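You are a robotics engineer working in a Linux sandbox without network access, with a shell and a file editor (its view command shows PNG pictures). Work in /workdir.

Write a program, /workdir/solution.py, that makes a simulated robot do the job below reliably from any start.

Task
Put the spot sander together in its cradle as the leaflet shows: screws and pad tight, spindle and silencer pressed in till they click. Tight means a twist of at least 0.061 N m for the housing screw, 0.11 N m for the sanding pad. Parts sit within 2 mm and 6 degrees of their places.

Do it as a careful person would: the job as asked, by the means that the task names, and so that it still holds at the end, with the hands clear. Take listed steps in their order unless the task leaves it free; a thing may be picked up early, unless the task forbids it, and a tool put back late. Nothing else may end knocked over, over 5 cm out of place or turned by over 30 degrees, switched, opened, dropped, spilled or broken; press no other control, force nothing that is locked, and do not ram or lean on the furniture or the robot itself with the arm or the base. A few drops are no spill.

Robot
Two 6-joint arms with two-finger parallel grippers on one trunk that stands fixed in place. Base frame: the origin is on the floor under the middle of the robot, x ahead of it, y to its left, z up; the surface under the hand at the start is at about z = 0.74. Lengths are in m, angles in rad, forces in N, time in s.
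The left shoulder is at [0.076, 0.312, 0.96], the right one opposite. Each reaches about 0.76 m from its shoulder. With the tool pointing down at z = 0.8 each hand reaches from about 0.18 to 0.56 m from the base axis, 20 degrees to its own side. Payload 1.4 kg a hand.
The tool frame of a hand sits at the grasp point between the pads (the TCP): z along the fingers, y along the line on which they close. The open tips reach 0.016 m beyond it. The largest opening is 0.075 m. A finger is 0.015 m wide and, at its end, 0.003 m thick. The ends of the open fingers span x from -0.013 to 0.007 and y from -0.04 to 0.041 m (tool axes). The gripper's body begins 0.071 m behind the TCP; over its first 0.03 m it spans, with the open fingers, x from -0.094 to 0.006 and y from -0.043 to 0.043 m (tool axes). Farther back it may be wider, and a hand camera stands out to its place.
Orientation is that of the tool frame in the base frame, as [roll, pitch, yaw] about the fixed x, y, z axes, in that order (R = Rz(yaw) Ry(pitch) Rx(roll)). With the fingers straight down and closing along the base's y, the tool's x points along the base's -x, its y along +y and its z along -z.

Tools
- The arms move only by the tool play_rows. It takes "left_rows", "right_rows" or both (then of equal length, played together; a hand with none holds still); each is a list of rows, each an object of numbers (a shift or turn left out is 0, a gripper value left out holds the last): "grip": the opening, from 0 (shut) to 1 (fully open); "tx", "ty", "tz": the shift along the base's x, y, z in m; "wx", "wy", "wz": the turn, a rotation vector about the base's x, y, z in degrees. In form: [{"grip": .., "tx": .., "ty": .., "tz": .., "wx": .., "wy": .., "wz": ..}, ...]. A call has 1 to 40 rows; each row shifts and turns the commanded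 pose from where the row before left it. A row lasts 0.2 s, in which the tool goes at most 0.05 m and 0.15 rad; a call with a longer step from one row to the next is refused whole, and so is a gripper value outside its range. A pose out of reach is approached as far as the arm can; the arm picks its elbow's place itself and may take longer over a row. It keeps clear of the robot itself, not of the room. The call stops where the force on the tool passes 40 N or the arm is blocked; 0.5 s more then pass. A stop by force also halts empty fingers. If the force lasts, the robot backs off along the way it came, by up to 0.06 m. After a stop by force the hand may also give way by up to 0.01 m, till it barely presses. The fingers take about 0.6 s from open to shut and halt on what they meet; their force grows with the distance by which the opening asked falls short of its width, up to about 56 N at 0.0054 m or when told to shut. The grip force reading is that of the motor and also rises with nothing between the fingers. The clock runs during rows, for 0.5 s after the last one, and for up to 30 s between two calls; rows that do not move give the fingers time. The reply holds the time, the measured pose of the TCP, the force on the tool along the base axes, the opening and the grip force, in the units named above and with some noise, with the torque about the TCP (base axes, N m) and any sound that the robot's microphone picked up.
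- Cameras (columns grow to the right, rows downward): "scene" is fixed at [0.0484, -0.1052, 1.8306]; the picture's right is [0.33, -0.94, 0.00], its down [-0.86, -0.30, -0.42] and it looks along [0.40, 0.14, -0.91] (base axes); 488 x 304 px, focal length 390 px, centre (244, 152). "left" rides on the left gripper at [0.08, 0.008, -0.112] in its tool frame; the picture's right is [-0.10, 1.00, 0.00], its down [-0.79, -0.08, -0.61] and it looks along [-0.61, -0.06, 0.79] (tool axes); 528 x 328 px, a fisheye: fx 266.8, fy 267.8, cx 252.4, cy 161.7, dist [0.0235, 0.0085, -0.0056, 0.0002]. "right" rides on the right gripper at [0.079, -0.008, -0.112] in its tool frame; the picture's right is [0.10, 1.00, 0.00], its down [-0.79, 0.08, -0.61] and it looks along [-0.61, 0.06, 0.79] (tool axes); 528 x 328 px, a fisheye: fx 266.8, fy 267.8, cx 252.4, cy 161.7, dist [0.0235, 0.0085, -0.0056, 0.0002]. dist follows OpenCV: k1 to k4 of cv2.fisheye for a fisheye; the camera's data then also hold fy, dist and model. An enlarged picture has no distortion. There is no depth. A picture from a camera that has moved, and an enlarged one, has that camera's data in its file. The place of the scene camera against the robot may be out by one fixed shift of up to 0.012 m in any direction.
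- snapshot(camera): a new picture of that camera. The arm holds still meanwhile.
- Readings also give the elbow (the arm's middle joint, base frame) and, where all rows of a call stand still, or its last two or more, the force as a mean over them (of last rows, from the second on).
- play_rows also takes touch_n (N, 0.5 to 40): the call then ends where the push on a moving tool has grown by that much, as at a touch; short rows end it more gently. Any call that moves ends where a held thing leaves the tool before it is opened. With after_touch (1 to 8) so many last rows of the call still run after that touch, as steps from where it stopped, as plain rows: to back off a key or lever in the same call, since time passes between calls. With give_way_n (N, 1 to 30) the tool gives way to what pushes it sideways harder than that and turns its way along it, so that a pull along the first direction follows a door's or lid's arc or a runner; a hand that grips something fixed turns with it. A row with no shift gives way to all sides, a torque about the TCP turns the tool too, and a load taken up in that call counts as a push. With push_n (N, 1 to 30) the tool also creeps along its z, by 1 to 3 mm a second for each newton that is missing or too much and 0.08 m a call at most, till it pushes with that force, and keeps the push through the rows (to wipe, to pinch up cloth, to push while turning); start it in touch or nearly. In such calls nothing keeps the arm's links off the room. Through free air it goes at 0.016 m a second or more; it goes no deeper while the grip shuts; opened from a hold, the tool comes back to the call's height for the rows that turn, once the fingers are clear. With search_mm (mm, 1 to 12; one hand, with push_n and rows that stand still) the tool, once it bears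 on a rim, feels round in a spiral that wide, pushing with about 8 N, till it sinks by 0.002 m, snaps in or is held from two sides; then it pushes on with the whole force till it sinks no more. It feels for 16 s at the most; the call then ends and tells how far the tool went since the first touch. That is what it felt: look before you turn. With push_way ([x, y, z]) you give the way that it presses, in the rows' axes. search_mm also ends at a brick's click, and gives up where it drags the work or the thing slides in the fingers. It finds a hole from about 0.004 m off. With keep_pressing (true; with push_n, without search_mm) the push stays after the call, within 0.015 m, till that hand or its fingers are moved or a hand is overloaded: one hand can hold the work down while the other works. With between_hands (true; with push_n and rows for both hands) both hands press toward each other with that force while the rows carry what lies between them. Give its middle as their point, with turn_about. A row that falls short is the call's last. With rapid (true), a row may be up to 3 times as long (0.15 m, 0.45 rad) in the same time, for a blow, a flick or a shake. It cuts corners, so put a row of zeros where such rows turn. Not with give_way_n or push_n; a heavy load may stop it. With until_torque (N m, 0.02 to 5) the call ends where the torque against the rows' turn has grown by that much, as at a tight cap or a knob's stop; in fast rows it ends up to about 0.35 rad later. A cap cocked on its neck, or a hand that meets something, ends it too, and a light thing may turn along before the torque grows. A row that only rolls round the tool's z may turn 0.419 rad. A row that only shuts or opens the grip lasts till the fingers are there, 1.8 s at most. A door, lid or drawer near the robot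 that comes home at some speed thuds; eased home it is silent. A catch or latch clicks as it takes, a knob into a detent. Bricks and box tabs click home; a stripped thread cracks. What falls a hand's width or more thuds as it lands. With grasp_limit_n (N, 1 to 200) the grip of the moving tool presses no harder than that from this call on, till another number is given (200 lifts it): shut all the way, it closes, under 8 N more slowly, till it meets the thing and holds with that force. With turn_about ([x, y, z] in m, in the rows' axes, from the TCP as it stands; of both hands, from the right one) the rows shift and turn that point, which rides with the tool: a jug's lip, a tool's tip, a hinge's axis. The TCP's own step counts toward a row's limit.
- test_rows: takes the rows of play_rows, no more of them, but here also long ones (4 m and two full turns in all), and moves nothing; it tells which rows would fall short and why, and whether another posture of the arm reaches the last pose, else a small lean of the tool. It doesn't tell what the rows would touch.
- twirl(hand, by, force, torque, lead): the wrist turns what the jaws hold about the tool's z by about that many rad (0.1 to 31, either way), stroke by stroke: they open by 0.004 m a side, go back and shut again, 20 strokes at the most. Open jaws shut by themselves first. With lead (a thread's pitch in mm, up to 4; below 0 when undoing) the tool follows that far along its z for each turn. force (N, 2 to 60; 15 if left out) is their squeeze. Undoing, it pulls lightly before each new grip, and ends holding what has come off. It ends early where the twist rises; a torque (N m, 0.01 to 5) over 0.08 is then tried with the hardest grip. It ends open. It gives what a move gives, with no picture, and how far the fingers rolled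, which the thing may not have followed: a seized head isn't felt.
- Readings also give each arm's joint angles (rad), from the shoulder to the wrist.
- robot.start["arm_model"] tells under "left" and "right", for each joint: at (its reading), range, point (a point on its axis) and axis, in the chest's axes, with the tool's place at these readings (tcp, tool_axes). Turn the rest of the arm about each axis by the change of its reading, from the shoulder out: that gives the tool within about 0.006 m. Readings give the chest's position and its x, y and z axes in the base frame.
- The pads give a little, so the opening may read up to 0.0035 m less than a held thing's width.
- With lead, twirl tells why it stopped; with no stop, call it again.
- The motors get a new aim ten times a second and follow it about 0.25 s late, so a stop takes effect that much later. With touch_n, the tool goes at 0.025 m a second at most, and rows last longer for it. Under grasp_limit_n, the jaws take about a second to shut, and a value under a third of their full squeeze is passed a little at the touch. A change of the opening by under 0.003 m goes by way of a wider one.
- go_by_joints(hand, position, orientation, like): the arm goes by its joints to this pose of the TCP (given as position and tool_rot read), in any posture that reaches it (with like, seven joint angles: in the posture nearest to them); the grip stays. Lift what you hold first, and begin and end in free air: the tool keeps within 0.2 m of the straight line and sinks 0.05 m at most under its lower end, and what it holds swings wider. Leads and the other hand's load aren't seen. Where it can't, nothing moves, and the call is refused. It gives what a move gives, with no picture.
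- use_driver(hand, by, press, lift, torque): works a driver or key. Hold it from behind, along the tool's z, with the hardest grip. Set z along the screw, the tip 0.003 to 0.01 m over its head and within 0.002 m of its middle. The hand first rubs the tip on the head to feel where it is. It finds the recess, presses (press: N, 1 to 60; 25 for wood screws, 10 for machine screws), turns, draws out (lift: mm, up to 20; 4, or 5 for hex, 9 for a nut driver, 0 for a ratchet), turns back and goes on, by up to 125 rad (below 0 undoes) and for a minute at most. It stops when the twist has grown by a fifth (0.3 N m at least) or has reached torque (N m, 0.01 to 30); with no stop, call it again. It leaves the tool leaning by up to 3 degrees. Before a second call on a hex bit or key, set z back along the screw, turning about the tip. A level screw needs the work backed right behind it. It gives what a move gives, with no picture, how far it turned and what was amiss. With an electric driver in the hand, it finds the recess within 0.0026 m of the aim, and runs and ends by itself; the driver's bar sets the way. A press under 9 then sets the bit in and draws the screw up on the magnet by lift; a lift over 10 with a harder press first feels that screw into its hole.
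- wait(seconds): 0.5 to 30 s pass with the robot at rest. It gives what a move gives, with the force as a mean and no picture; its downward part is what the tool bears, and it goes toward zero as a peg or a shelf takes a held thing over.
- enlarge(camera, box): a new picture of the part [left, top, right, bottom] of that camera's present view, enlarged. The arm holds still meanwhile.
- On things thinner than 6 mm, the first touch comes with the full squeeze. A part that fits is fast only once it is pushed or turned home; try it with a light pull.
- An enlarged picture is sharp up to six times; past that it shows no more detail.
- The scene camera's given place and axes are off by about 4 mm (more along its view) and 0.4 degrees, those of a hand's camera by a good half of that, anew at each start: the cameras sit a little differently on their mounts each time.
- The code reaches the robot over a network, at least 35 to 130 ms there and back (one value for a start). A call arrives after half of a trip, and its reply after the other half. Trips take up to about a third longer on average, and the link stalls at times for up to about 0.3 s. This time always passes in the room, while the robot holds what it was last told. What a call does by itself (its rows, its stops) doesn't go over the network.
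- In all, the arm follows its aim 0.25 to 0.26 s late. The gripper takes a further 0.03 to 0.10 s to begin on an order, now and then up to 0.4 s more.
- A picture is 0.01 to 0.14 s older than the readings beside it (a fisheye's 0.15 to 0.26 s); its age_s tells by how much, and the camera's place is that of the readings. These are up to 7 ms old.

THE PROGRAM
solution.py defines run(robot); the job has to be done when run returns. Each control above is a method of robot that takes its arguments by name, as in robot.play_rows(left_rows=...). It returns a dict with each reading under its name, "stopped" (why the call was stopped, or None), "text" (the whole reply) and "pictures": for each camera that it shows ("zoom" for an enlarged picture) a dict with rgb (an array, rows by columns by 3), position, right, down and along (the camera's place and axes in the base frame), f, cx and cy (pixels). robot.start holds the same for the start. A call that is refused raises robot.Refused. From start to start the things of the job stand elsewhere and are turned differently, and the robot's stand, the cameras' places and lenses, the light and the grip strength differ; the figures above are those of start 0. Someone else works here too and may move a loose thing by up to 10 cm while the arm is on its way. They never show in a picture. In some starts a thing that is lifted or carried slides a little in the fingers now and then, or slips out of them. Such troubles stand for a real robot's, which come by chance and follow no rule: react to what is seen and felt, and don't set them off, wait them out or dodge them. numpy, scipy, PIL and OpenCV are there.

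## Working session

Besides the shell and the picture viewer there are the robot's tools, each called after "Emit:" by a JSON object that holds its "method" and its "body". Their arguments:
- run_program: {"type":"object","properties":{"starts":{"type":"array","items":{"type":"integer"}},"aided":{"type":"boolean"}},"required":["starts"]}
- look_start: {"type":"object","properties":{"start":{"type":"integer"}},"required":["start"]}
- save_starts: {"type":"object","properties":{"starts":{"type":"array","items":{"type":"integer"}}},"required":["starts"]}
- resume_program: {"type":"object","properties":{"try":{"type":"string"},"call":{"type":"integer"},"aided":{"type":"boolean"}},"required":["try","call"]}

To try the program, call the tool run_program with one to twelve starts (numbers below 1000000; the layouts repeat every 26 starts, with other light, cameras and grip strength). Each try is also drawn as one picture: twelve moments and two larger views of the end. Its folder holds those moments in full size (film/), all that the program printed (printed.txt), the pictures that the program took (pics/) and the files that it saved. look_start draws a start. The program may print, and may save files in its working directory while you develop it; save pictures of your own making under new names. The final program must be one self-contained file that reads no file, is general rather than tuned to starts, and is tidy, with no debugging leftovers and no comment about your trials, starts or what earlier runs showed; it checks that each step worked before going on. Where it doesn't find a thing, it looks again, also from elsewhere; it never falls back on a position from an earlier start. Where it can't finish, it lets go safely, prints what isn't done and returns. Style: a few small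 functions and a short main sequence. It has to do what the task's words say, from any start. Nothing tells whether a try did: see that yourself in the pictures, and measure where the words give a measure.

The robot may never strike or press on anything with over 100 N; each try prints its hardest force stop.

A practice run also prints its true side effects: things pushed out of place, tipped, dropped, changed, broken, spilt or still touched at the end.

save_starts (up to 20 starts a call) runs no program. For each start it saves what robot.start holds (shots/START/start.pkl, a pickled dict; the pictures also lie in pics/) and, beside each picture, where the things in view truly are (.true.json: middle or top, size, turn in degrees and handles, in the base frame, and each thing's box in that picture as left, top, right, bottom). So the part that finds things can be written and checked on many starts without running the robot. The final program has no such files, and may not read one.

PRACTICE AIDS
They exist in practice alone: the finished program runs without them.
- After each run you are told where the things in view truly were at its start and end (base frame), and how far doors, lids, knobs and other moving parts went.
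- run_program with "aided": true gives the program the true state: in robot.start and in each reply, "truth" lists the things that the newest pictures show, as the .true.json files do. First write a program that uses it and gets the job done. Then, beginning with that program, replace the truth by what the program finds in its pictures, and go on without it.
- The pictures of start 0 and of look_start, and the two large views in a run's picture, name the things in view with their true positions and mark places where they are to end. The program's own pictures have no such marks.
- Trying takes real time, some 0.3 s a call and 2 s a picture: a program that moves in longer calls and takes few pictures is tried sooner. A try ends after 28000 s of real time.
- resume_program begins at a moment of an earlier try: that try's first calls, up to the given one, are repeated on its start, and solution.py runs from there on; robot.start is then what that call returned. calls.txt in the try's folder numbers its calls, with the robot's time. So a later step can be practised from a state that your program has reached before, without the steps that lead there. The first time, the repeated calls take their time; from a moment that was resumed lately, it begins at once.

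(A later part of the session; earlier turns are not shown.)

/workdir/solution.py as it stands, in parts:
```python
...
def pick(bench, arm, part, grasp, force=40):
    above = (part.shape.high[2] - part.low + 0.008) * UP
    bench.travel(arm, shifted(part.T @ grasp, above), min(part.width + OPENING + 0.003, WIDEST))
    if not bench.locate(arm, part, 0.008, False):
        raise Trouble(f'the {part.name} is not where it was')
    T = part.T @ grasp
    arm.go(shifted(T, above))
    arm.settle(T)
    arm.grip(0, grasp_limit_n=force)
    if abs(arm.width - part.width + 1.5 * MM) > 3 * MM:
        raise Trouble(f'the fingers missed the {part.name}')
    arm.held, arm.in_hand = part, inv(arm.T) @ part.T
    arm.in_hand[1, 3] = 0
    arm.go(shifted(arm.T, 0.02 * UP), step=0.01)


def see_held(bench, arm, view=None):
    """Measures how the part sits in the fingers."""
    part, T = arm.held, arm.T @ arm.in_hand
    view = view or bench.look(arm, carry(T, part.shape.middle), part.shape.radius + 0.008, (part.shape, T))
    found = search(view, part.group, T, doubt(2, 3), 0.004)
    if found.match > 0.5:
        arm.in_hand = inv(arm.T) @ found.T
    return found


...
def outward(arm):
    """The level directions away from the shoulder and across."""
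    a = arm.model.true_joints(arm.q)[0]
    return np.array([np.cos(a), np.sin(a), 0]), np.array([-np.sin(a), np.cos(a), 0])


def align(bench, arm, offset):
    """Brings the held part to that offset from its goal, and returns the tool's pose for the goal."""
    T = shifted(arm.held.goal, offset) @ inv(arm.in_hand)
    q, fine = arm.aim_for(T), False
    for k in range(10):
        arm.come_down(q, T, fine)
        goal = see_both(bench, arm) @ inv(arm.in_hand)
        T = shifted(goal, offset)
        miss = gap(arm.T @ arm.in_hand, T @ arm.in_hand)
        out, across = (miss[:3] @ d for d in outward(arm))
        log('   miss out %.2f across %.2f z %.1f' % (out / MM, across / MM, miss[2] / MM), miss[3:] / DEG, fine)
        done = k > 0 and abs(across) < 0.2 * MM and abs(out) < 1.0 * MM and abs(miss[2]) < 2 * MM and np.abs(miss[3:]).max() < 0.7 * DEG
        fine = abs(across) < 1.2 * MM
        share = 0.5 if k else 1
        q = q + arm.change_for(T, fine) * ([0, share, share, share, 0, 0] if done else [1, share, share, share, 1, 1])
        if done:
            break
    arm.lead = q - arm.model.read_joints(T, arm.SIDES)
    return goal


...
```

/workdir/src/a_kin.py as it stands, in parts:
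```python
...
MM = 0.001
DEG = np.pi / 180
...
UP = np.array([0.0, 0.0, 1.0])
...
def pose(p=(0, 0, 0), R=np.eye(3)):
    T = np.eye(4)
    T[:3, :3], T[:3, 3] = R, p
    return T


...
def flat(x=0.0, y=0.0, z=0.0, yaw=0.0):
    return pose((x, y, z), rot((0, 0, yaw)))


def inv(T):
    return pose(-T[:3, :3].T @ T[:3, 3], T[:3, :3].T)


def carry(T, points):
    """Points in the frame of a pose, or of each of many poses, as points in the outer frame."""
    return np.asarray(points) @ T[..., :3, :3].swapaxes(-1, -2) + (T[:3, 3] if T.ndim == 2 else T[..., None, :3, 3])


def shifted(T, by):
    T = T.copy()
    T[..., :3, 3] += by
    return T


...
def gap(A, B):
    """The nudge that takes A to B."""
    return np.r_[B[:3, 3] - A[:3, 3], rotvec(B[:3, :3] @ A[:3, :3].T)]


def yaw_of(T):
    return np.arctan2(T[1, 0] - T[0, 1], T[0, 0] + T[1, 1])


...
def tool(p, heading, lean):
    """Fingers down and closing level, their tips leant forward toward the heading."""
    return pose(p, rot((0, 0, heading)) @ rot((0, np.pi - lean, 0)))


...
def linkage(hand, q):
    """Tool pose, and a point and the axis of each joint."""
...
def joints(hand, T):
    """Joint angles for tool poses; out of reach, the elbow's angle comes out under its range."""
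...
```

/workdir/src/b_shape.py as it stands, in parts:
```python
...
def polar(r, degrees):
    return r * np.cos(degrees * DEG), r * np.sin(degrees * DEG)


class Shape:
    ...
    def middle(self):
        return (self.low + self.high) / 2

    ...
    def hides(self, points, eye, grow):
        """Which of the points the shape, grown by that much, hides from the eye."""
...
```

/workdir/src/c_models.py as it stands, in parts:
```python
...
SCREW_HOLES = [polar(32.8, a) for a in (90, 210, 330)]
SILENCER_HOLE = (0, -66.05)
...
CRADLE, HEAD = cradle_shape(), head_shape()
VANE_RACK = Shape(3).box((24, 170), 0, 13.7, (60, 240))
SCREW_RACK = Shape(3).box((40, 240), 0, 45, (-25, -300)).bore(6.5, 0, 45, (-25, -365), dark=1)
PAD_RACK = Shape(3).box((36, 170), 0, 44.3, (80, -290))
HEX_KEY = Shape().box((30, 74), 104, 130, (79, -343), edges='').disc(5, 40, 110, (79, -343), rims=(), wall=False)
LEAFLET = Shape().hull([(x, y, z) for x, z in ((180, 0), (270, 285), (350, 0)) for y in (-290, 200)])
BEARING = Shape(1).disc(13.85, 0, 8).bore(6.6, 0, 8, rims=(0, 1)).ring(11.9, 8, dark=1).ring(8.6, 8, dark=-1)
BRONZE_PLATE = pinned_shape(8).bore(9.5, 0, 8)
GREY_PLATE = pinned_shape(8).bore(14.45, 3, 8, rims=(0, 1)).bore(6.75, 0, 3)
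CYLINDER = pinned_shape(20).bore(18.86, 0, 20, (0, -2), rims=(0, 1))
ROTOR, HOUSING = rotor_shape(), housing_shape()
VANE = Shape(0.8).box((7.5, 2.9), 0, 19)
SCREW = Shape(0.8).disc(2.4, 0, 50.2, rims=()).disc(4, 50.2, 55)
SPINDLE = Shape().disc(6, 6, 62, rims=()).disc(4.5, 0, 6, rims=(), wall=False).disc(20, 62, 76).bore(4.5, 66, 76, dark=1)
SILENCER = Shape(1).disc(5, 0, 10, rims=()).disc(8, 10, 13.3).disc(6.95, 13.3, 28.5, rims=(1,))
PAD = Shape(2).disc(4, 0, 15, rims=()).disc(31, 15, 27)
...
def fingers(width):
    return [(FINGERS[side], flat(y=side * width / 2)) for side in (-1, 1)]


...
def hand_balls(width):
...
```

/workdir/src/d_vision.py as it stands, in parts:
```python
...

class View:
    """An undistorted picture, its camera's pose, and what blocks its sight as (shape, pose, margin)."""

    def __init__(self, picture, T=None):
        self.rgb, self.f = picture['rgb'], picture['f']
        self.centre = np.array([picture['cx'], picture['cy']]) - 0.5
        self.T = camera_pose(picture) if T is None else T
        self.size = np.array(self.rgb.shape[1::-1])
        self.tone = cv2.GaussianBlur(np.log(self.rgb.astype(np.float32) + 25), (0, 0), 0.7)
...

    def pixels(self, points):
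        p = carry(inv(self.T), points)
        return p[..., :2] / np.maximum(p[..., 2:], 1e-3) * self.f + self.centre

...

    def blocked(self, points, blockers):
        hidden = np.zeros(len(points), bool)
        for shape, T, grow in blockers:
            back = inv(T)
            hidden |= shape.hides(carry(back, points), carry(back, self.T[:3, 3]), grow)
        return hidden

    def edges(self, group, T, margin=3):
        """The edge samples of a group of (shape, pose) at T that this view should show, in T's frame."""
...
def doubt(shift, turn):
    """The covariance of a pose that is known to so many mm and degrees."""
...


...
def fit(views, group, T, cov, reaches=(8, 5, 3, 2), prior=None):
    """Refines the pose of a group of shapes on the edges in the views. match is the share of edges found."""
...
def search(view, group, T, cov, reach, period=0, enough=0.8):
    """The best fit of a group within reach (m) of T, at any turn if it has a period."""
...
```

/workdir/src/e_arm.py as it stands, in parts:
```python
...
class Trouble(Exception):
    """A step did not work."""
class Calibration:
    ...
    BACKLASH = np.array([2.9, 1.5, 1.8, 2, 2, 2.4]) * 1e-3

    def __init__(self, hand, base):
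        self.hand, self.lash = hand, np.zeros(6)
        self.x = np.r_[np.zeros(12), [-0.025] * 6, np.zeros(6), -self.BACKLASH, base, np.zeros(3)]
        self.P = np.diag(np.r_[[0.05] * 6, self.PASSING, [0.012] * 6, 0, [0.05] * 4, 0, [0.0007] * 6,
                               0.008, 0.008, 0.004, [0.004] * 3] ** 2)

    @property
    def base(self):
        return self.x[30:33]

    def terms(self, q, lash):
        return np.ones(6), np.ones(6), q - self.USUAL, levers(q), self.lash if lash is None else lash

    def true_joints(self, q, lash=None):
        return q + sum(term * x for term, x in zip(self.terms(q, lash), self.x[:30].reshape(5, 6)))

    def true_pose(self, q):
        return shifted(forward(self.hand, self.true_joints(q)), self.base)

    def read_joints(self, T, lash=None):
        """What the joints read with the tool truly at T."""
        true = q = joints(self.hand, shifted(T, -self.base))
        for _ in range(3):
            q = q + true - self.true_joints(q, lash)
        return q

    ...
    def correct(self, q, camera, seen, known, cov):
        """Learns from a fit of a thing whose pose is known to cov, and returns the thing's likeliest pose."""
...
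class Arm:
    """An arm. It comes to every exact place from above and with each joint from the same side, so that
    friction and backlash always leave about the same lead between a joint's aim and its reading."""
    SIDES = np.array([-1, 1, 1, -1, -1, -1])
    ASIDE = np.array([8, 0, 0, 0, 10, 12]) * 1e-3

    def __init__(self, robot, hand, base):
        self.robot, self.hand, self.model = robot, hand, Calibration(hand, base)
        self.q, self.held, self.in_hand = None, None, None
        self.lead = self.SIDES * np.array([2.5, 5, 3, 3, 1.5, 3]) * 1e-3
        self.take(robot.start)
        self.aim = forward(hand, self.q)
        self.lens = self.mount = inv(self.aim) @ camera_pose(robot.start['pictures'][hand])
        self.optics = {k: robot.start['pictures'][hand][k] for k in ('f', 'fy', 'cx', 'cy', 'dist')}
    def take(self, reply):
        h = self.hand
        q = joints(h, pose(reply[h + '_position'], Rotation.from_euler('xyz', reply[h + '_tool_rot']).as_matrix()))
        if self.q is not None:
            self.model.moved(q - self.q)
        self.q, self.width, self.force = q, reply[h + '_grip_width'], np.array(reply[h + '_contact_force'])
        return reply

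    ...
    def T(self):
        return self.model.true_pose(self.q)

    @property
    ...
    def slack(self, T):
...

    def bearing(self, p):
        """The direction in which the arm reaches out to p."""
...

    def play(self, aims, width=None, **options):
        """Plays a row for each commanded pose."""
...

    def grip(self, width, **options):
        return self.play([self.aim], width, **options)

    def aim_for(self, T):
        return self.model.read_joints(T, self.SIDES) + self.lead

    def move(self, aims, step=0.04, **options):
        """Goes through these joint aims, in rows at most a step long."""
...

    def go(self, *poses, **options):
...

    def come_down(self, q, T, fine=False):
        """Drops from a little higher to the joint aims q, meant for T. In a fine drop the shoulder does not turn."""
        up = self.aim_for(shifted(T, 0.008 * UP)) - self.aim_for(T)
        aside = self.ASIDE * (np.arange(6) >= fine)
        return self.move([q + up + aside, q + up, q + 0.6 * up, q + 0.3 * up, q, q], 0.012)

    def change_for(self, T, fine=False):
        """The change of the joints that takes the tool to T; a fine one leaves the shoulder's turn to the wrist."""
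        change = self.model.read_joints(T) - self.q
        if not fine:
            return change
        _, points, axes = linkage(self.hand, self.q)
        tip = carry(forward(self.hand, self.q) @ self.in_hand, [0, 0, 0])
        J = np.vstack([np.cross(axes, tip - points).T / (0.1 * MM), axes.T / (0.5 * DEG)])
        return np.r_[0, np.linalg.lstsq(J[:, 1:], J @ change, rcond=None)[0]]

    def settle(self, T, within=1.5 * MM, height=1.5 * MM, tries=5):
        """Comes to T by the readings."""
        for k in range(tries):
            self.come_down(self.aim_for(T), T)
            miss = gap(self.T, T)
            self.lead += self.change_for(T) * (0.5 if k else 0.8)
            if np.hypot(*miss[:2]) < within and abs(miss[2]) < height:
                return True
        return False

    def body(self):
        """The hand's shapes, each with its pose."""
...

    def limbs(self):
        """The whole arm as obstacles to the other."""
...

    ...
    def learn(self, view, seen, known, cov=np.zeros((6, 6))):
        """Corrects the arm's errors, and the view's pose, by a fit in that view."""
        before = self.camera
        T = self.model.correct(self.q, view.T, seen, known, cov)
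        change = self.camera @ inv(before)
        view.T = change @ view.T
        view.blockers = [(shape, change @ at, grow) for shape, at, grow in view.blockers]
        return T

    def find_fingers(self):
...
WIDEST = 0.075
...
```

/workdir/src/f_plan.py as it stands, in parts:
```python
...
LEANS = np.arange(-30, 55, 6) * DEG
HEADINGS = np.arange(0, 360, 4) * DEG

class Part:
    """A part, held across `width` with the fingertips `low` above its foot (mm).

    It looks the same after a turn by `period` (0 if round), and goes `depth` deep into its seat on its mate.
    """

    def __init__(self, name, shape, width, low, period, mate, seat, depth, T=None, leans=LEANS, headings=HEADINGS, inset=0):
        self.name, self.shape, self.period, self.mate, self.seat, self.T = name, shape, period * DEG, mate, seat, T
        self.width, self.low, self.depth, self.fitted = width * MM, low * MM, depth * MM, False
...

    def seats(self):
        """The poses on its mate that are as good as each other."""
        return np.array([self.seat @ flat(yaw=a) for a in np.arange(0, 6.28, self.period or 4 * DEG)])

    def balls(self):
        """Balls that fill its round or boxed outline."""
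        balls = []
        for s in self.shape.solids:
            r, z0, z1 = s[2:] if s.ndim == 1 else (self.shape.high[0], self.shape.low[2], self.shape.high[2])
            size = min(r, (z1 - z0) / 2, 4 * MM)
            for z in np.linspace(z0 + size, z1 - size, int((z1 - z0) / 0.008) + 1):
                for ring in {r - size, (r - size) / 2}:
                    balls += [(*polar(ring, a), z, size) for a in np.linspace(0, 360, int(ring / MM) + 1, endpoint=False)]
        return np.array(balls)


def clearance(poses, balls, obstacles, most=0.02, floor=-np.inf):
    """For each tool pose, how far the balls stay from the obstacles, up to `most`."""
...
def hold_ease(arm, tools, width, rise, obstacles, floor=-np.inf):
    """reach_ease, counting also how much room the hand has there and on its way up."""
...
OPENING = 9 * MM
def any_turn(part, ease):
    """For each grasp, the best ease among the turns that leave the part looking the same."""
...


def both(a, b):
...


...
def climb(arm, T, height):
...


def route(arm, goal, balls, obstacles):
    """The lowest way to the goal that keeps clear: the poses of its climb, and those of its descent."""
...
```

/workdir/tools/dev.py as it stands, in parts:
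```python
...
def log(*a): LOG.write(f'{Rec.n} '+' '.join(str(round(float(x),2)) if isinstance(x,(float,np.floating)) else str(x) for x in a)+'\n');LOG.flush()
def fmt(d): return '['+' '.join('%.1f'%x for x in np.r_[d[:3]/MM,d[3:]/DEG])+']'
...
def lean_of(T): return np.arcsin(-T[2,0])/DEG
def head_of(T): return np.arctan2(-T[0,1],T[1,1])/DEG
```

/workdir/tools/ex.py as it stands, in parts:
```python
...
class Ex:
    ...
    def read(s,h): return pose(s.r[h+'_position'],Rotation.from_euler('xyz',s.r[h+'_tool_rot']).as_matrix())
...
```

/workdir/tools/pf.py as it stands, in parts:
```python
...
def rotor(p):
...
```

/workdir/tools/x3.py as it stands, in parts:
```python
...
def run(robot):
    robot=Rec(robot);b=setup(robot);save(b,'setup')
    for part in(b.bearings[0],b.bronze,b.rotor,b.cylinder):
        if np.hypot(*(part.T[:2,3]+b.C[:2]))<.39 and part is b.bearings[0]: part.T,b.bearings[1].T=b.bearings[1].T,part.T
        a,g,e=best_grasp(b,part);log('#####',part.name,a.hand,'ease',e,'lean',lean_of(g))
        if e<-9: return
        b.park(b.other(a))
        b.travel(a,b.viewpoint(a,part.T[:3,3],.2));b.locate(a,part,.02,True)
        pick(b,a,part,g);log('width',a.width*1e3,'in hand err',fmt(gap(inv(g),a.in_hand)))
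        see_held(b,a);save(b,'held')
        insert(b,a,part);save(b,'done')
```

View /workdir/v/a.png

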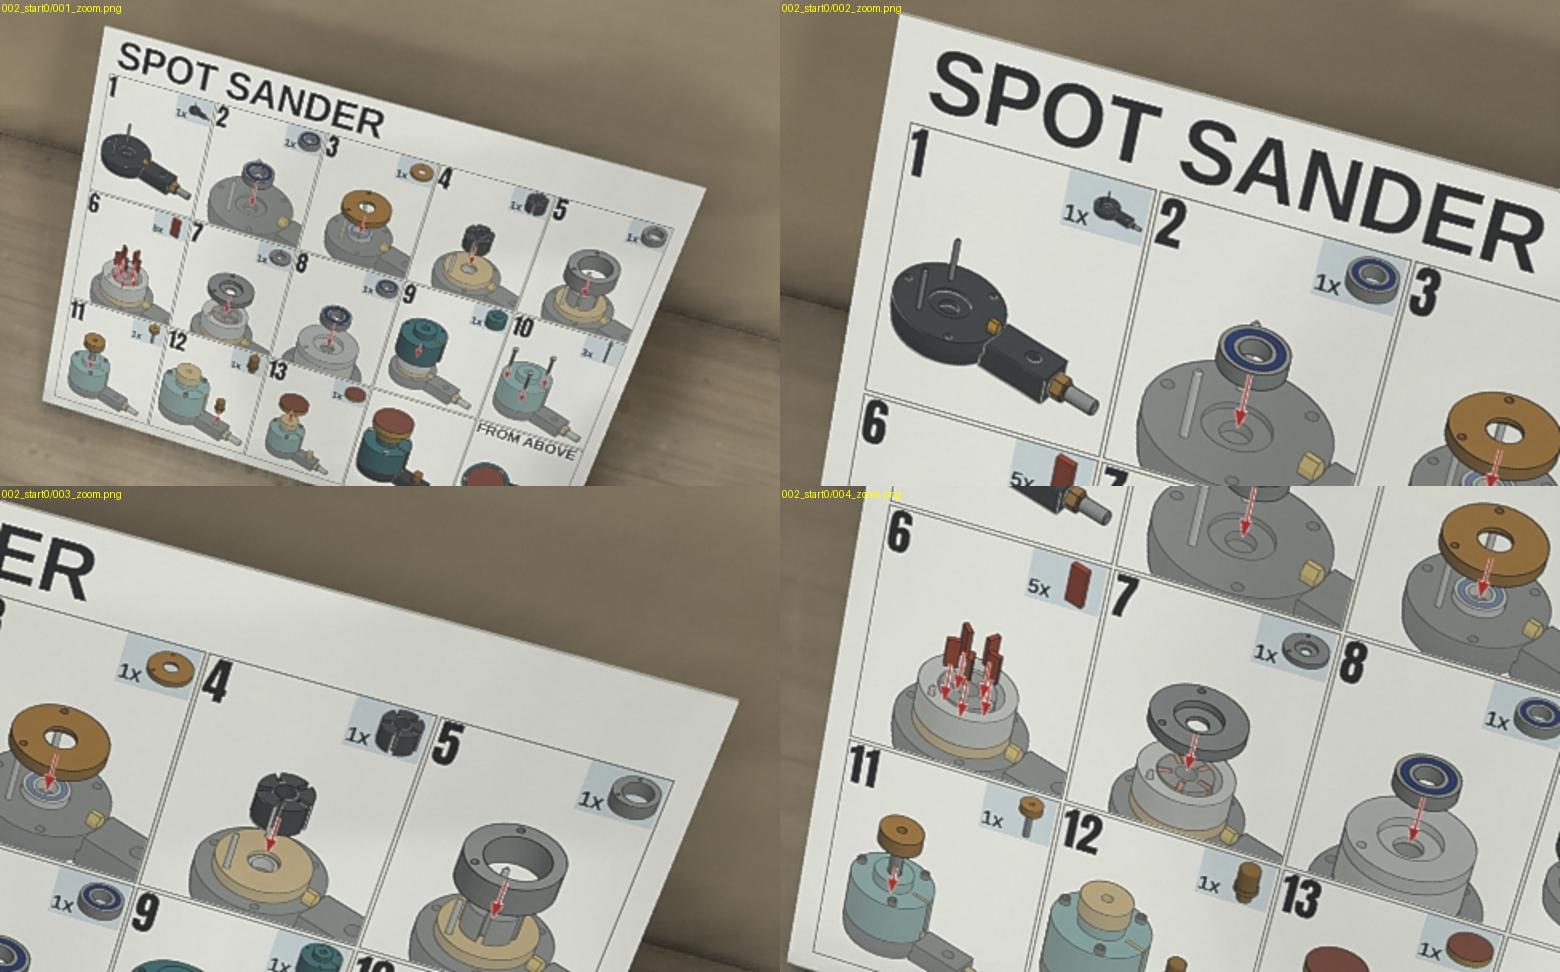

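View /workdir/v/b.png

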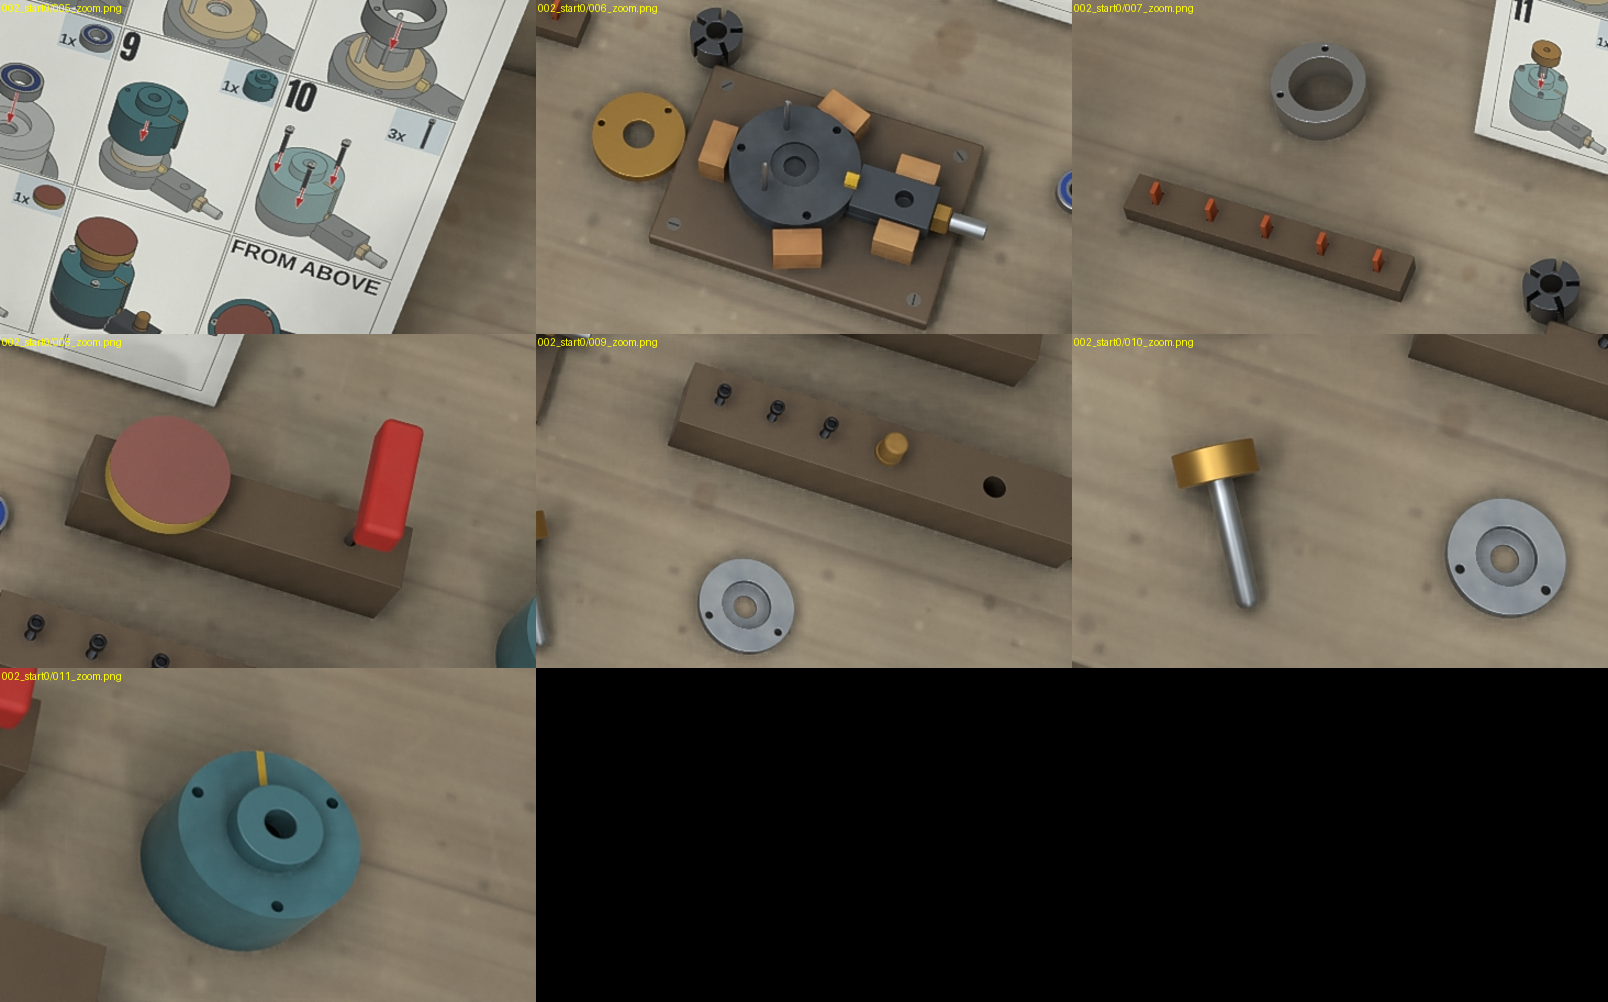

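```bash
cd /workdir; mkdir -p old; cp -r src old/src_015; python3 - <<'EOF'
import re
def sub(f,a,b):
    s=open(f).read(); assert s.count(a)==1,(f,a,s.count(a)); open(f,'w').write(s.replace(a,b))
# vision: sight lines as a plain function
sub('src/d_vision.py','''    def blocked(self, points, blockers):
        hidden = np.zeros(len(points), bool)
        for shape, T, grow in blockers:
            back = inv(T)
            hidden |= shape.hides(carry(back, points), carry(back, self.T[:3, 3]), grow)
        return hidden

''','''    def blocked(self, points, blockers):
        return hidden_from(self.T[:3, 3], points, blockers)

''')
sub('src/d_vision.py','''class View:''','''def hidden_from(eye, points, blockers):
    hidden = np.zeros(len(points), bool)
    for shape, T, grow in blockers if len(points) else ():
        own, own_eye = carry(inv(T), points), carry(inv(T), eye)
        rays = own_eye - own
        nearest = own + rays * np.clip(((shape.middle - own) * rays).sum(1) / (rays * rays).sum(1), 0, 1)[:, None]
        near = np.linalg.norm(nearest - shape.middle, axis=1) < np.linalg.norm(shape.high - shape.low) / 2 + 2 * abs(grow)
        near &= ~hidden
        if near.any():
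            hidden[near] = shape.hides(own[near], own_eye, grow)
    return hidden


class View:''')
# arm
sub('src/e_arm.py','''    ASIDE = np.array([8, 0, 0, 0, 10, 12]) * 1e-3
''','''    ASIDE = np.array([14, 12, 14, 4, 11, 13]) * 1e-3
    STIFFNESS = np.array([80, 80, 80, 10, 10, 10])
''')
sub('src/e_arm.py','''    def aim_for(self, T):
        return self.model.read_joints(T, self.SIDES) + self.lead
''','''    def strain(self, q, force):
        """How far the joints' aims must lead for the fingertips to bear on something with that force."""
        T, points, axes = linkage(self.hand, self.model.true_joints(q))
        return np.cross(axes, carry(T, [0, 0, 0.013]) - points) @ force / self.STIFFNESS

    def aim_for(self, T):
        q = self.model.read_joints(T, self.SIDES)
        return q + self.lead + self.strain(q, UP * (self.held.weight if self.held else 0))
''')
sub('src/e_arm.py','''    def come_down(self, q, T, fine=False):
        """Drops from a little higher to the joint aims q, meant for T. In a fine drop the shoulder does not turn."""
        up = self.aim_for(shifted(T, 0.008 * UP)) - self.aim_for(T)
        aside = self.ASIDE * (np.arange(6) >= fine)
        return self.move([q + up + aside, q + up, q + 0.6 * up, q + 0.3 * up, q, q], 0.012)
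''','''    def drop(self, T, fine=False):
        """Joint aims that come down to T from a little higher. In a fine drop the shoulder does not turn."""
        q = self.aim_for(T)
        up = self.aim_for(shifted(T, 0.008 * UP)) - q
        aside = -self.SIDES * self.ASIDE * (np.arange(6) >= fine)
        return [q + up + aside, q + up + aside, q + up, q + 0.6 * up, q + 0.3 * up, q, q]

    def wiggle(self, size):
        """Circles ever wider with the wrist about the present aim."""
        q, turns = joints(self.hand, self.aim), np.arange(1, 25) * np.pi / 4
        self.move([q + size * (0.3 + 0.7 * a / turns[-1]) * np.array([0, 0, 0, np.cos(a), np.sin(a), np.sin(a / 1.5)])
                   for a in turns] + [q])
''')
sub('src/e_arm.py','''            self.come_down(self.aim_for(T), T)
            miss = gap(self.T, T)
            self.lead += self.change_for(T) * (0.5 if k else 0.8)
''','''            self.move(self.drop(T), 0.02)
            miss = gap(self.T, T)
            self.lead += np.clip(self.change_for(T), -0.012, 0.012) * (0.5 if k else 0.8)
''')
sub('src/e_arm.py','''    def grip(self, width, **options):''','''    def grip(self, width, **options):''')
sub('src/f_plan.py',open('src/f_plan.py').read()[open('src/f_plan.py').read().index('class Part:'):open('src/f_plan.py').read().index('    def balls(self):')],'''Hold = namedtuple('Hold', 'width low force')
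Seat = namedtuple('Seat', 'mate pose depth stop')


def hold(width, low, force=40):
    """A hold across a width, with the fingertips so far above the part's foot (mm), and its squeeze."""
    return Hold(width * MM, low * MM, force)


def seat(mate, pose, depth, stop=0):
    """A pose on a mate. The part enters a depth above it, and is let go a stop above it (mm)."""
    return Seat(mate, pose, depth * MM, stop * MM)


def grasps_for(low, leans=LEANS, headings=HEADINGS, inset=0):
    """Tool poses in a part's frame, by lean and heading; the part's axis crosses the pads near their lowest corner."""
    def grasp(heading, lean):
        aside = 2.8 * MM * np.clip(lean / (25 * DEG), -1, 1)
        height = low + (5 * MM - abs(aside)) * abs(np.sin(lean))
        return tool(height * UP, heading, lean) @ flat(-0.55 * MM - aside, 0, inset - 0.016)
    return np.array([[grasp(heading, lean) for heading in headings] for lean in leans])


class Thing:
    """Something on the bench. It has a place while it is loose, and sits on its mate once it is fitted."""

    def __init__(self, name, shape, period=360, place=None):
        self.name, self.shape, self.period, self.place, self.sits = name, shape, period * DEG, place, None
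        self.group = [(shape, np.eye(4))]

    @property
    def T(self):
        return self.place

    goal = T


class Part(Thing):
    """A part of the sander. It looks the same after a turn by its period (0 if round); its weight is in N."""

    def __init__(self, name, shape, period, weight, hold, seat, play=(0.3, 0.5), place=None, **ways):
        super().__init__(name, shape, period, place)
        self.weight, self.hold, self.seat = weight, hold, seat
        self.play = doubt((play[0], play[0], 0.1), (0.1, 0.1, play[1]))
        self.grasps = grasps_for(hold.low, **ways) if hold else None

    @property
    def T(self):
        return self.place if self.sits is None else self.seat.mate.T @ self.sits

    @property
    def goal(self):
        mate = self.seat.mate
        return (mate.goal if mate.sits is None else mate.T) @ self.seat.pose

    def seats(self):
        """The poses on its mate that are as good as each other."""
        return np.array([self.seat.pose @ flat(yaw=a) for a in np.arange(0, 6.28, self.period or 4 * DEG)])

''')
EOF
cat > src/g_bench.py <<'EOF'


# ---------------------------------------------------------------- the bench with its parts, and both arms

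def at(x, y, z, degrees=0):
    return flat(x * MM, y * MM, z * MM, degrees * DEG)


def level(T, z=0.0):
    return flat(*T[:2, 3], z, yaw_of(T))


class Bench:
    def __init__(self, robot, origin):
        self.robot = robot
        self.arms = [Arm(robot, hand, -origin) for hand in ('left', 'right')]
        self.cradle = Thing('cradle', CRADLE, place=np.eye(4))
        self.fixtures = [self.cradle] + [Thing('rack', s, place=np.eye(4)) for s in (VANE_RACK, SCREW_RACK, PAD_RACK, HEX_KEY, LEAFLET)]
        self.head = head = Part('head', HEAD, 360, 0, None, seat(self.cradle, np.eye(4), 0), (0.5, 0.7))
        self.bronze = Part('bronze plate', BRONZE_PLATE, 360, 1.5, hold(56, 0.5), seat(head, at(0, 0, 38), 34))
        self.rotor = Part('rotor', ROTOR, 72, 1, hold(32, 12), seat(self.bronze, at(0, 0, 6, -90), 2), (0.6, 4))
        self.cylinder = Part('cylinder', CYLINDER, 360, 2, hold(56, 8), seat(head, at(0, 0, 46), 26))
        self.slots = [at(*polar(12.9, a), 2, a) for a in range(0, 360, 72)]
        self.vanes = [Part('vane', VANE, 180, 0, hold(2.9, 11.5, 20), seat(self.rotor, self.slots[k], 20, 11), (1, 2),
                           at(60, 172 + 34 * k, 7), headings=(0, np.pi)) for k in range(5)]
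        self.grey = Part('grey plate', GREY_PLATE, 360, 1, hold(56, 0.5), seat(head, at(0, 0, 66), 6))
        self.bearings = [Part('bearing', BEARING, 0, 0.3, hold(28, 2.8), seat(head, at(0, 0, 35), 3)),
                         Part('bearing', BEARING, 0, 0.3, hold(28, 2.8), seat(self.grey, at(0, 0, 3), 5, 2))]
        self.housing = Part('housing', HOUSING, 360, 2, hold(36, 45, 50), seat(head, at(0, 0, 38), 36), (0.4, 1))
        self.screws = [Part('screw', SCREW, 0, 0.1, hold(8, 48.5), seat(self.housing, at(*hole, -6.2), 50, 6),
                            place=at(-25, -200 - 32 * k, 9)) for k, hole in enumerate(SCREW_HOLES)]
        self.spindle = Part('spindle', SPINDLE, 0, 2, hold(40, 68, 50), seat(self.housing, at(0, 0, -6), 62, 8),
                            leans=np.arange(-30, 115, 6) * DEG, inset=5 * MM)
        self.silencer = Part('silencer', SILENCER, 0, 0.3, hold(13.9, 18), seat(head, at(*SILENCER_HOLE, 26.6), 10, 4),
                             place=at(-25, -302, 36))
        self.pad = Part('pad', PAD, 0, 0.4, hold(62, 17), seat(self.spindle, at(0, 0, 61), 15, 8), place=at(80, -245, 36))
        self.parts = [head, *self.bearings, self.bronze, self.rotor, self.cylinder, *self.vanes, self.grey, self.housing,
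                      *self.screws, self.spindle, self.silencer, self.pad]
        head.sits = head.seat.pose

    def other(self, arm):
        return self.arms[arm is self.arms[0]]

    def obstacles(self, *left_out):
        left_out += tuple(arm.held for arm in self.arms)
        return [(t.shape, t.T) for t in self.fixtures + self.parts if t.T is not None and t not in left_out]

    def sander(self):
        """The cradle and what is fitted in it so far."""
        return [self.cradle] + [p for p in self.parts if p.sits is not None]

    def travel(self, arm, goal, width=None):
        balls = hand_balls(max(arm.width, width or 0))
        if arm.held:
            own = arm.held.balls()
            balls = np.vstack([balls, np.c_[carry(arm.in_hand, own[:, :3]), own[:, 3]]])
        up, down = route(arm, goal, balls, self.obstacles() + self.other(arm).limbs())
        if arm.go(*up, *up[-1:], *down[:1], *down, width=width)['stopped']:
            raise Trouble(f"the {arm.hand} arm was stopped on its way")

    def park(self, arm):
        side = 1 if arm.hand == 'left' else -1
        T = tool(np.array([0.29, 0.35 * side, 0.94]) + arm.model.base, 0.2 * side, 10 * DEG)
        if np.linalg.norm(gap(arm.T, T)[:3]) > 0.03:
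            self.travel(arm, T)

    def look(self, arm, p, radius, *subjects):
        """A view in which all but the subjects block the sight."""
        view = arm.look(p, radius)
        things = self.obstacles(*subjects) + self.other(arm).body()
        things += [(a.held.shape, a.T @ a.in_hand) for a in self.arms if a.held and a.held not in subjects]
        view.blockers += [(shape, T, 1.5 * MM) for shape, T in things]
        return view

    def viewpoint(self, arm, p, distance, offset=0.0, lean=10 * DEG):
        """The tool pose nearest to that lean from which the camera has p in sight, clear of the fingers."""
        for lean in np.arange(lean, 60 * DEG, 4 * DEG):
            T = tool((0, 0, 0), arm.bearing(p) + offset, lean)
            T = shifted(T, p - carry(T @ arm.lens, [0, -distance * np.sin(12 * DEG), distance * np.cos(12 * DEG)]))
            while clearance(T[None], hand_balls(WIDEST), self.obstacles())[0] < 0.015 or T[2, 3] < 0.04:
                T = shifted(T, 0.01 * UP)
            if arm.slack(T) > 0.1:
                break
        return T

    def sight(self, arm, p=(0, -0.005, 0.04), radius=0.075, reach=0.008):
        """Corrects the arm by a look at the sander. Returns the view, placed where the sander shows it to be."""
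        things = self.sander()
        view = self.look(arm, np.array(p), radius, *things)
        found = search(view, [(t.shape, t.T) for t in things], np.eye(4), doubt(10, 3), reach, enough=0.65)
        if found.match < 0.45:
            raise Trouble('the sander is out of sight')
        exact = inv(found.T) @ view.T
        arm.learn(view, found, np.eye(4))
        arm.pin(view, exact)
        return view

    def refit(self, view, part, cov=None, reach=0):
        """Measures in such a view how a fitted part sits."""
        others = view.blockers
        view.blockers = others + [(t.shape, t.T, 0.3 * MM) for t in self.sander() if t is not part]
        if reach:
            found = search(view, part.group, part.T, cov, reach)
        else:
            found = fit([view], part.group, part.T, part.play, (6, 4, 3, 2))
        view.blockers = others
        return found

    def locate(self, arm, part, reach):
        """Finds a loose part within reach of where it was; tells whether it showed."""
        view = self.look(arm, carry(part.T, part.shape.middle), part.shape.radius + reach + 0.004, part)
        found = search(view, part.group, part.T, doubt(10, (3, 3, 10)), reach + 0.002)
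        if found.match < 0.55:
            return False
        rest = flat(*found.T[:2, 3], part.T[2, 3], yaw_of(found.T @ inv(part.T))) @ pose(R=part.T[:3, :3])
        part.place = arm.learn(view, found, rest, doubt((100, 100, 0.2), (0.2, 0.2, 90)))
        return True

    def seat_ease(self, arm, part, tools):
        """How easily the arm takes the part in with the tool at these poses, which are for the part fully home."""
        floor = part.goal[2, 3] + part.seat.stop + part.hold.low + 3 * MM
        return hold_ease(arm, shifted(tools, part.seat.stop * UP), part.hold.width, part.seat.depth - part.seat.stop + 0.012,
                         self.obstacles(part), floor)

    def goal_ease(self, arm, part):
        if part in self.vanes:
            return np.max([any_turn(part, self.seat_ease(arm, part, self.rotor.T @ slot @ part.grasps)) for slot in self.slots], 0)
        return any_turn(part, self.seat_ease(arm, part, part.goal @ part.grasps))

    def pick_ease(self, arm, part):
        tools, obstacles = part.T @ part.grasps, self.obstacles(part)
        ease = hold_ease(arm, tools, part.hold.width, 0.03, obstacles)
        able = ease > -np.inf
        cameras = carry(shifted(tools[able], hover(part) * UP), [arm.lens[:3, 3]])[:, 0]
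        top = carry(part.T, part.shape.middle) + UP * (part.shape.high[2] - part.shape.middle[2]) * part.T[2, 2]
        ease[able] -= 2 * hidden_from(top, cameras, [(shape, T, 0.4 * part.hold.width * (top[2] < 0.025)) for shape, T in obstacles])
        return ease


def hover(part):
    """How far over its grasp the hand stands to look at a part."""
    return (part.shape.high[2] - part.hold.low + 0.02) if part.T[2, 2] > 0.9 else 0.045
EOF
cat > src/h_hands.py <<'EOF'


# ---------------------------------------------------------------- picking up and setting down

def best_grasp(bench, part, onward=True):
    """The arm and the grasp that suit where the part is, and onward also where it goes."""
    eases = [bench.pick_ease(arm, part) for arm in bench.arms]
    if onward:
        eases = [both(ease, bench.goal_ease(arm, part)) if ease.max() > -np.inf else ease for arm, ease in zip(bench.arms, eases)]
    k, i, j = np.unravel_index(np.argmax(eases), np.shape(eases))
    return bench.arms[k], part.grasps[i, j], np.max(eases)


def pick(bench, arm, part, grasp):
    bench.park(bench.other(arm))
    bench.travel(arm, shifted(part.T @ grasp, hover(part) * UP), min(part.hold.width + OPENING + 0.003, WIDEST))
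    before = part.T
    if not bench.locate(arm, part, 0.012):
        raise Trouble(f'the {part.name} is not where it was')
    log('   located', fmt(gap(before, part.T)))
    T = part.T @ grasp
    if np.linalg.norm(gap(arm.T, T)[:2]) > 2 * MM:
        arm.go(shifted(T, hover(part) * UP))
    arm.settle(T)
    arm.grip(0, grasp_limit_n=part.hold.force)
    if abs(arm.width - part.hold.width + 1.5 * MM) > 2.5 * MM:
        raise Trouble(f'the fingers missed the {part.name}')
    arm.held, arm.in_hand = part, inv(arm.T) @ part.T
    arm.in_hand[1, 3] = 0
    log('   width', arm.width * 1e3, 'in hand err', fmt(gap(inv(grasp), arm.in_hand)))
    T = arm.T
    arm.go(*climb(arm, T, T[2, 3] + part.sunk + 0.015), step=0.008)
    see_held(bench, arm)


def see_held(bench, arm, view=None):
    """Measures how the part sits in the fingers."""
    part, T = arm.held, arm.T @ arm.in_hand
    view = view or bench.look(arm, carry(T, part.shape.middle), part.shape.radius + 0.008, part)
    found = search(view, part.group, T, doubt(1, 2), 0.003, enough=0.6)
    if found.match > 0.45:
        arm.in_hand = inv(arm.T) @ found.T
    return found


def let_go(bench, arm):
    """Opens the fingers a little and draws them up, clear of the part."""
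    part = arm.held
    arm.held = None
    arm.grip(min(part.hold.width + 0.006, WIDEST))
    arm.go(*climb(arm, arm.T, arm.T[2, 3] + hover(part) + 0.01), step=0.01)


# ---------------------------------------------------------------- putting a part in

def choose_seat(bench, arm, poses):
    """Of the poses on its mate that are as good as each other, gives the held part the one that suits the hold."""
    part = arm.held
    ease = bench.seat_ease(arm, part, part.seat.mate.T @ poses @ inv(arm.in_hand))
    part.seat = part.seat._replace(pose=poses[ease.argmax()])
    return ease.max()


def see_both(bench, arm):
    """Looks at the held part and at its mate in one picture; returns the nudge that would take the part home."""
    part, mate = arm.held, arm.held.seat.mate
    T = arm.T @ arm.in_hand
    low, high = np.array([*part.goal[:2, 3] * 0.7, max(part.goal[2, 3] - 0.03, 0.02)]), carry(T, part.shape.high * UP)
    view = bench.sight(arm, (low + high) / 2, max(0.058, np.linalg.norm(high - low) * 0.55))
    found = bench.refit(view, mate)
    if found.match > 0.4:
        mate.sits = level(inv(mate.seat.mate.T) @ found.T, mate.sits[2, 3])
    view.blockers = [b for b in view.blockers if b[0] is not part.shape] + [(t.shape, t.T, 0.3 * MM) for t in bench.sander()]
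    see_held(bench, arm, view)
    return gap(arm.T @ arm.in_hand, part.goal)


def outward(arm):
    """The level directions away from the shoulder and across."""
    a = arm.model.true_joints(arm.q)[0]
    return np.array([[np.cos(a), np.sin(a), 0], [-np.sin(a), np.cos(a), 0]])


def over_seat(arm, height, inward=0.0):
    """The tool's pose with the held part that high over its goal."""
    return shifted(arm.held.goal, height * UP - inward * outward(arm)[0]) @ inv(arm.in_hand)


def align(bench, arm, height, inward, fine):
    """Brings the held part over its seat, and leaves in the arm's lead what it took to get it there."""
    for k in range(6):
        aims = arm.drop(over_seat(arm, height, inward), fine)
        arm.move(aims, 0.02)
        see_both(bench, arm)
        T = over_seat(arm, height, inward)
        miss = gap(arm.T @ arm.in_hand, T @ arm.in_hand)
        out, across = outward(arm) @ miss[:3]
        log('   miss out %.2f across %.2f z %.1f' % (out / MM, across / MM, miss[2] / MM), miss[3:] / DEG, fine, (arm.lead * 1e3).round())
        share = 0.6 if fine else 0.9
        fine = abs(arm.change_for(T)[0]) < 0.005
        done = fine and abs(across) < 0.35 * MM and abs(out) < 1.2 * MM and abs(miss[2]) < 2.5 * MM and np.abs(miss[3:]).max() < 1.7 * DEG
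        change = arm.change_for(T, fine) * share * ([0, 1, 1, 1, 0, 0] if done else 1)
        arm.lead += aims[-1] + change - arm.aim_for(T)
        if done:
            break


def feel_in(bench, arm, tries=6):
    """Lowers the held part until it has entered its seat. Pressed on a rim it slides outward, so it starts a little inward."""
    depth = arm.held.seat.depth
    for k in range(tries):
        align(bench, arm, depth + 5 * MM, 0.8 * MM, k > 0)
        arm.go(*[over_seat(arm, depth - down * MM, 0.8 * MM) for down in range(-4, 6)])
        for size in (0.03, 0):
            miss = see_both(bench, arm)
            log('   down', size, 'out %.2f across %.2f' % tuple(outward(arm) @ miss[:3] / MM), 'in by %.1f' % ((depth + miss[2]) / MM), miss[3:] / DEG)
            if -miss[2] < depth - min(1.8 * MM, depth / 2):
                return
            if size:
                arm.wiggle(size)
    raise Trouble(f'the {arm.held.name} does not go in')


def slide_home(bench, arm):
    """Lowers a part that has entered its seat to where it is let go."""
    stop = arm.held.seat.stop
    for extra in (2.5 * MM, 5 * MM, 8 * MM):
        arm.go(over_seat(arm, stop - extra), step=0.004)
        for size in (0.025, 0):
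            miss = see_both(bench, arm)
            log('   home', size, 'out %.2f across %.2f' % tuple(outward(arm) @ miss[:3] / MM), 'height %.1f' % (-miss[2] / MM), miss[3:] / DEG)
            if -miss[2] < stop + 1.2 * MM:
                return
            if size:
                arm.wiggle(size)
    raise Trouble(f'the {arm.held.name} sticks')


def check_seat(bench, arm, part):
    """Looks at a part that has been let go in its seat; returns the nudge from its goal to where it is."""
    view = bench.sight(arm, (carry(part.T, part.shape.high * UP) + [0, 0, 0.03]) / 2, 0.07)
    found = bench.refit(view, part, doubt((1, 1, 3), (2, 2, 4)), 0.004)
    log('   result', found.match, found.count, fmt(gap(part.goal, found.T)))
    return found.match, gap(part.goal, found.T), found.T


def put_in(bench, arm, before_letting_go=None):
    part, lead = arm.held, arm.lead.copy()
    poses = np.array([slot @ flat(yaw=a) for slot in bench.slots for a in (0, np.pi)]) if part in bench.vanes else part.seats()
    ease = choose_seat(bench, arm, poses)
    log('   seat ease', ease, 'heading', head_of(over_seat(arm, 0)), 'lean', lean_of(over_seat(arm, 0)))
    bench.travel(arm, over_seat(arm, part.seat.depth + 0.014))
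    see_both(bench, arm)
    feel_in(bench, arm)
    slide_home(bench, arm)
    if before_letting_go:
        before_letting_go(bench, arm)
    part.sits = shifted(part.seat.pose, part.rests * UP)
    let_go(bench, arm)
    arm.lead = lead
    match, off, T = check_seat(bench, arm, part)
    if match > 0.45:
        part.sits = level(inv(part.seat.mate.T) @ T, part.seat.pose[2, 3] + (off[2] if part.rests else 0))
EOF
python3 - <<'EOF'
def sub(f,a,b):
    s=open(f).read(); assert s.count(a)==1,(f,a,s.count(a)); open(f,'w').write(s.replace(a,b))
f='/workdir/src/e_arm.py'
sub(f,'''        return self.model.true_pose(self.q)
''','''        return self.pinned if self.pinned is not None else self.model.true_pose(self.q)
''')
sub(f,'''        self.q, self.width, self.force = q, reply[h + '_grip_width'], np.array(reply[h + '_contact_force'])
''','''        self.q, self.pinned, self.width = q, None, reply[h + '_grip_width']
''')
sub(f,'''        before = self.camera
        T = self.model.correct(self.q, view.T, seen, known, cov)
        change = self.camera @ inv(before)
        view.T = change @ view.T
        view.blockers = [(shape, change @ at, grow) for shape, at, grow in view.blockers]
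        return T
''','''        before, self.pinned = self.camera, None
        T = self.model.correct(self.q, view.T, seen, known, cov)
        view.shift(self.camera @ inv(before))
        return T

    def pin(self, view, T):
        """Takes the view's exact pose, and with it the tool's until the arm moves."""
        change = T @ inv(view.T)
        self.pinned = change @ self.T
        view.shift(change)
''')
sub(f,'''        change = self.model.read_joints(T) - self.q
''','''        change = self.model.read_joints(T) - self.model.read_joints(self.T)
''')
sub('/workdir/src/d_vision.py','''    def pixels(self, points):''','''    def shift(self, change):
        self.T = change @ self.T
        self.blockers = [(shape, change @ T, grow) for shape, T, grow in self.blockers]

    def pixels(self, points):''')
sub('/workdir/src/f_plan.py','''    def seats(self):''','''    @property
    def sunk(self):
        """How deep it stands in a rack."""
        return {'vane': 7 * MM, 'screw': 36 * MM, 'silencer': 10 * MM, 'pad': 10 * MM}.get(self.name, 0)

    @property
    def rests(self):
        return self.seat.stop if self.name in ('screw', 'spindle', 'silencer', 'pad') else 0

    def seats(self):''')
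EOF
```

```text
(no output)
```

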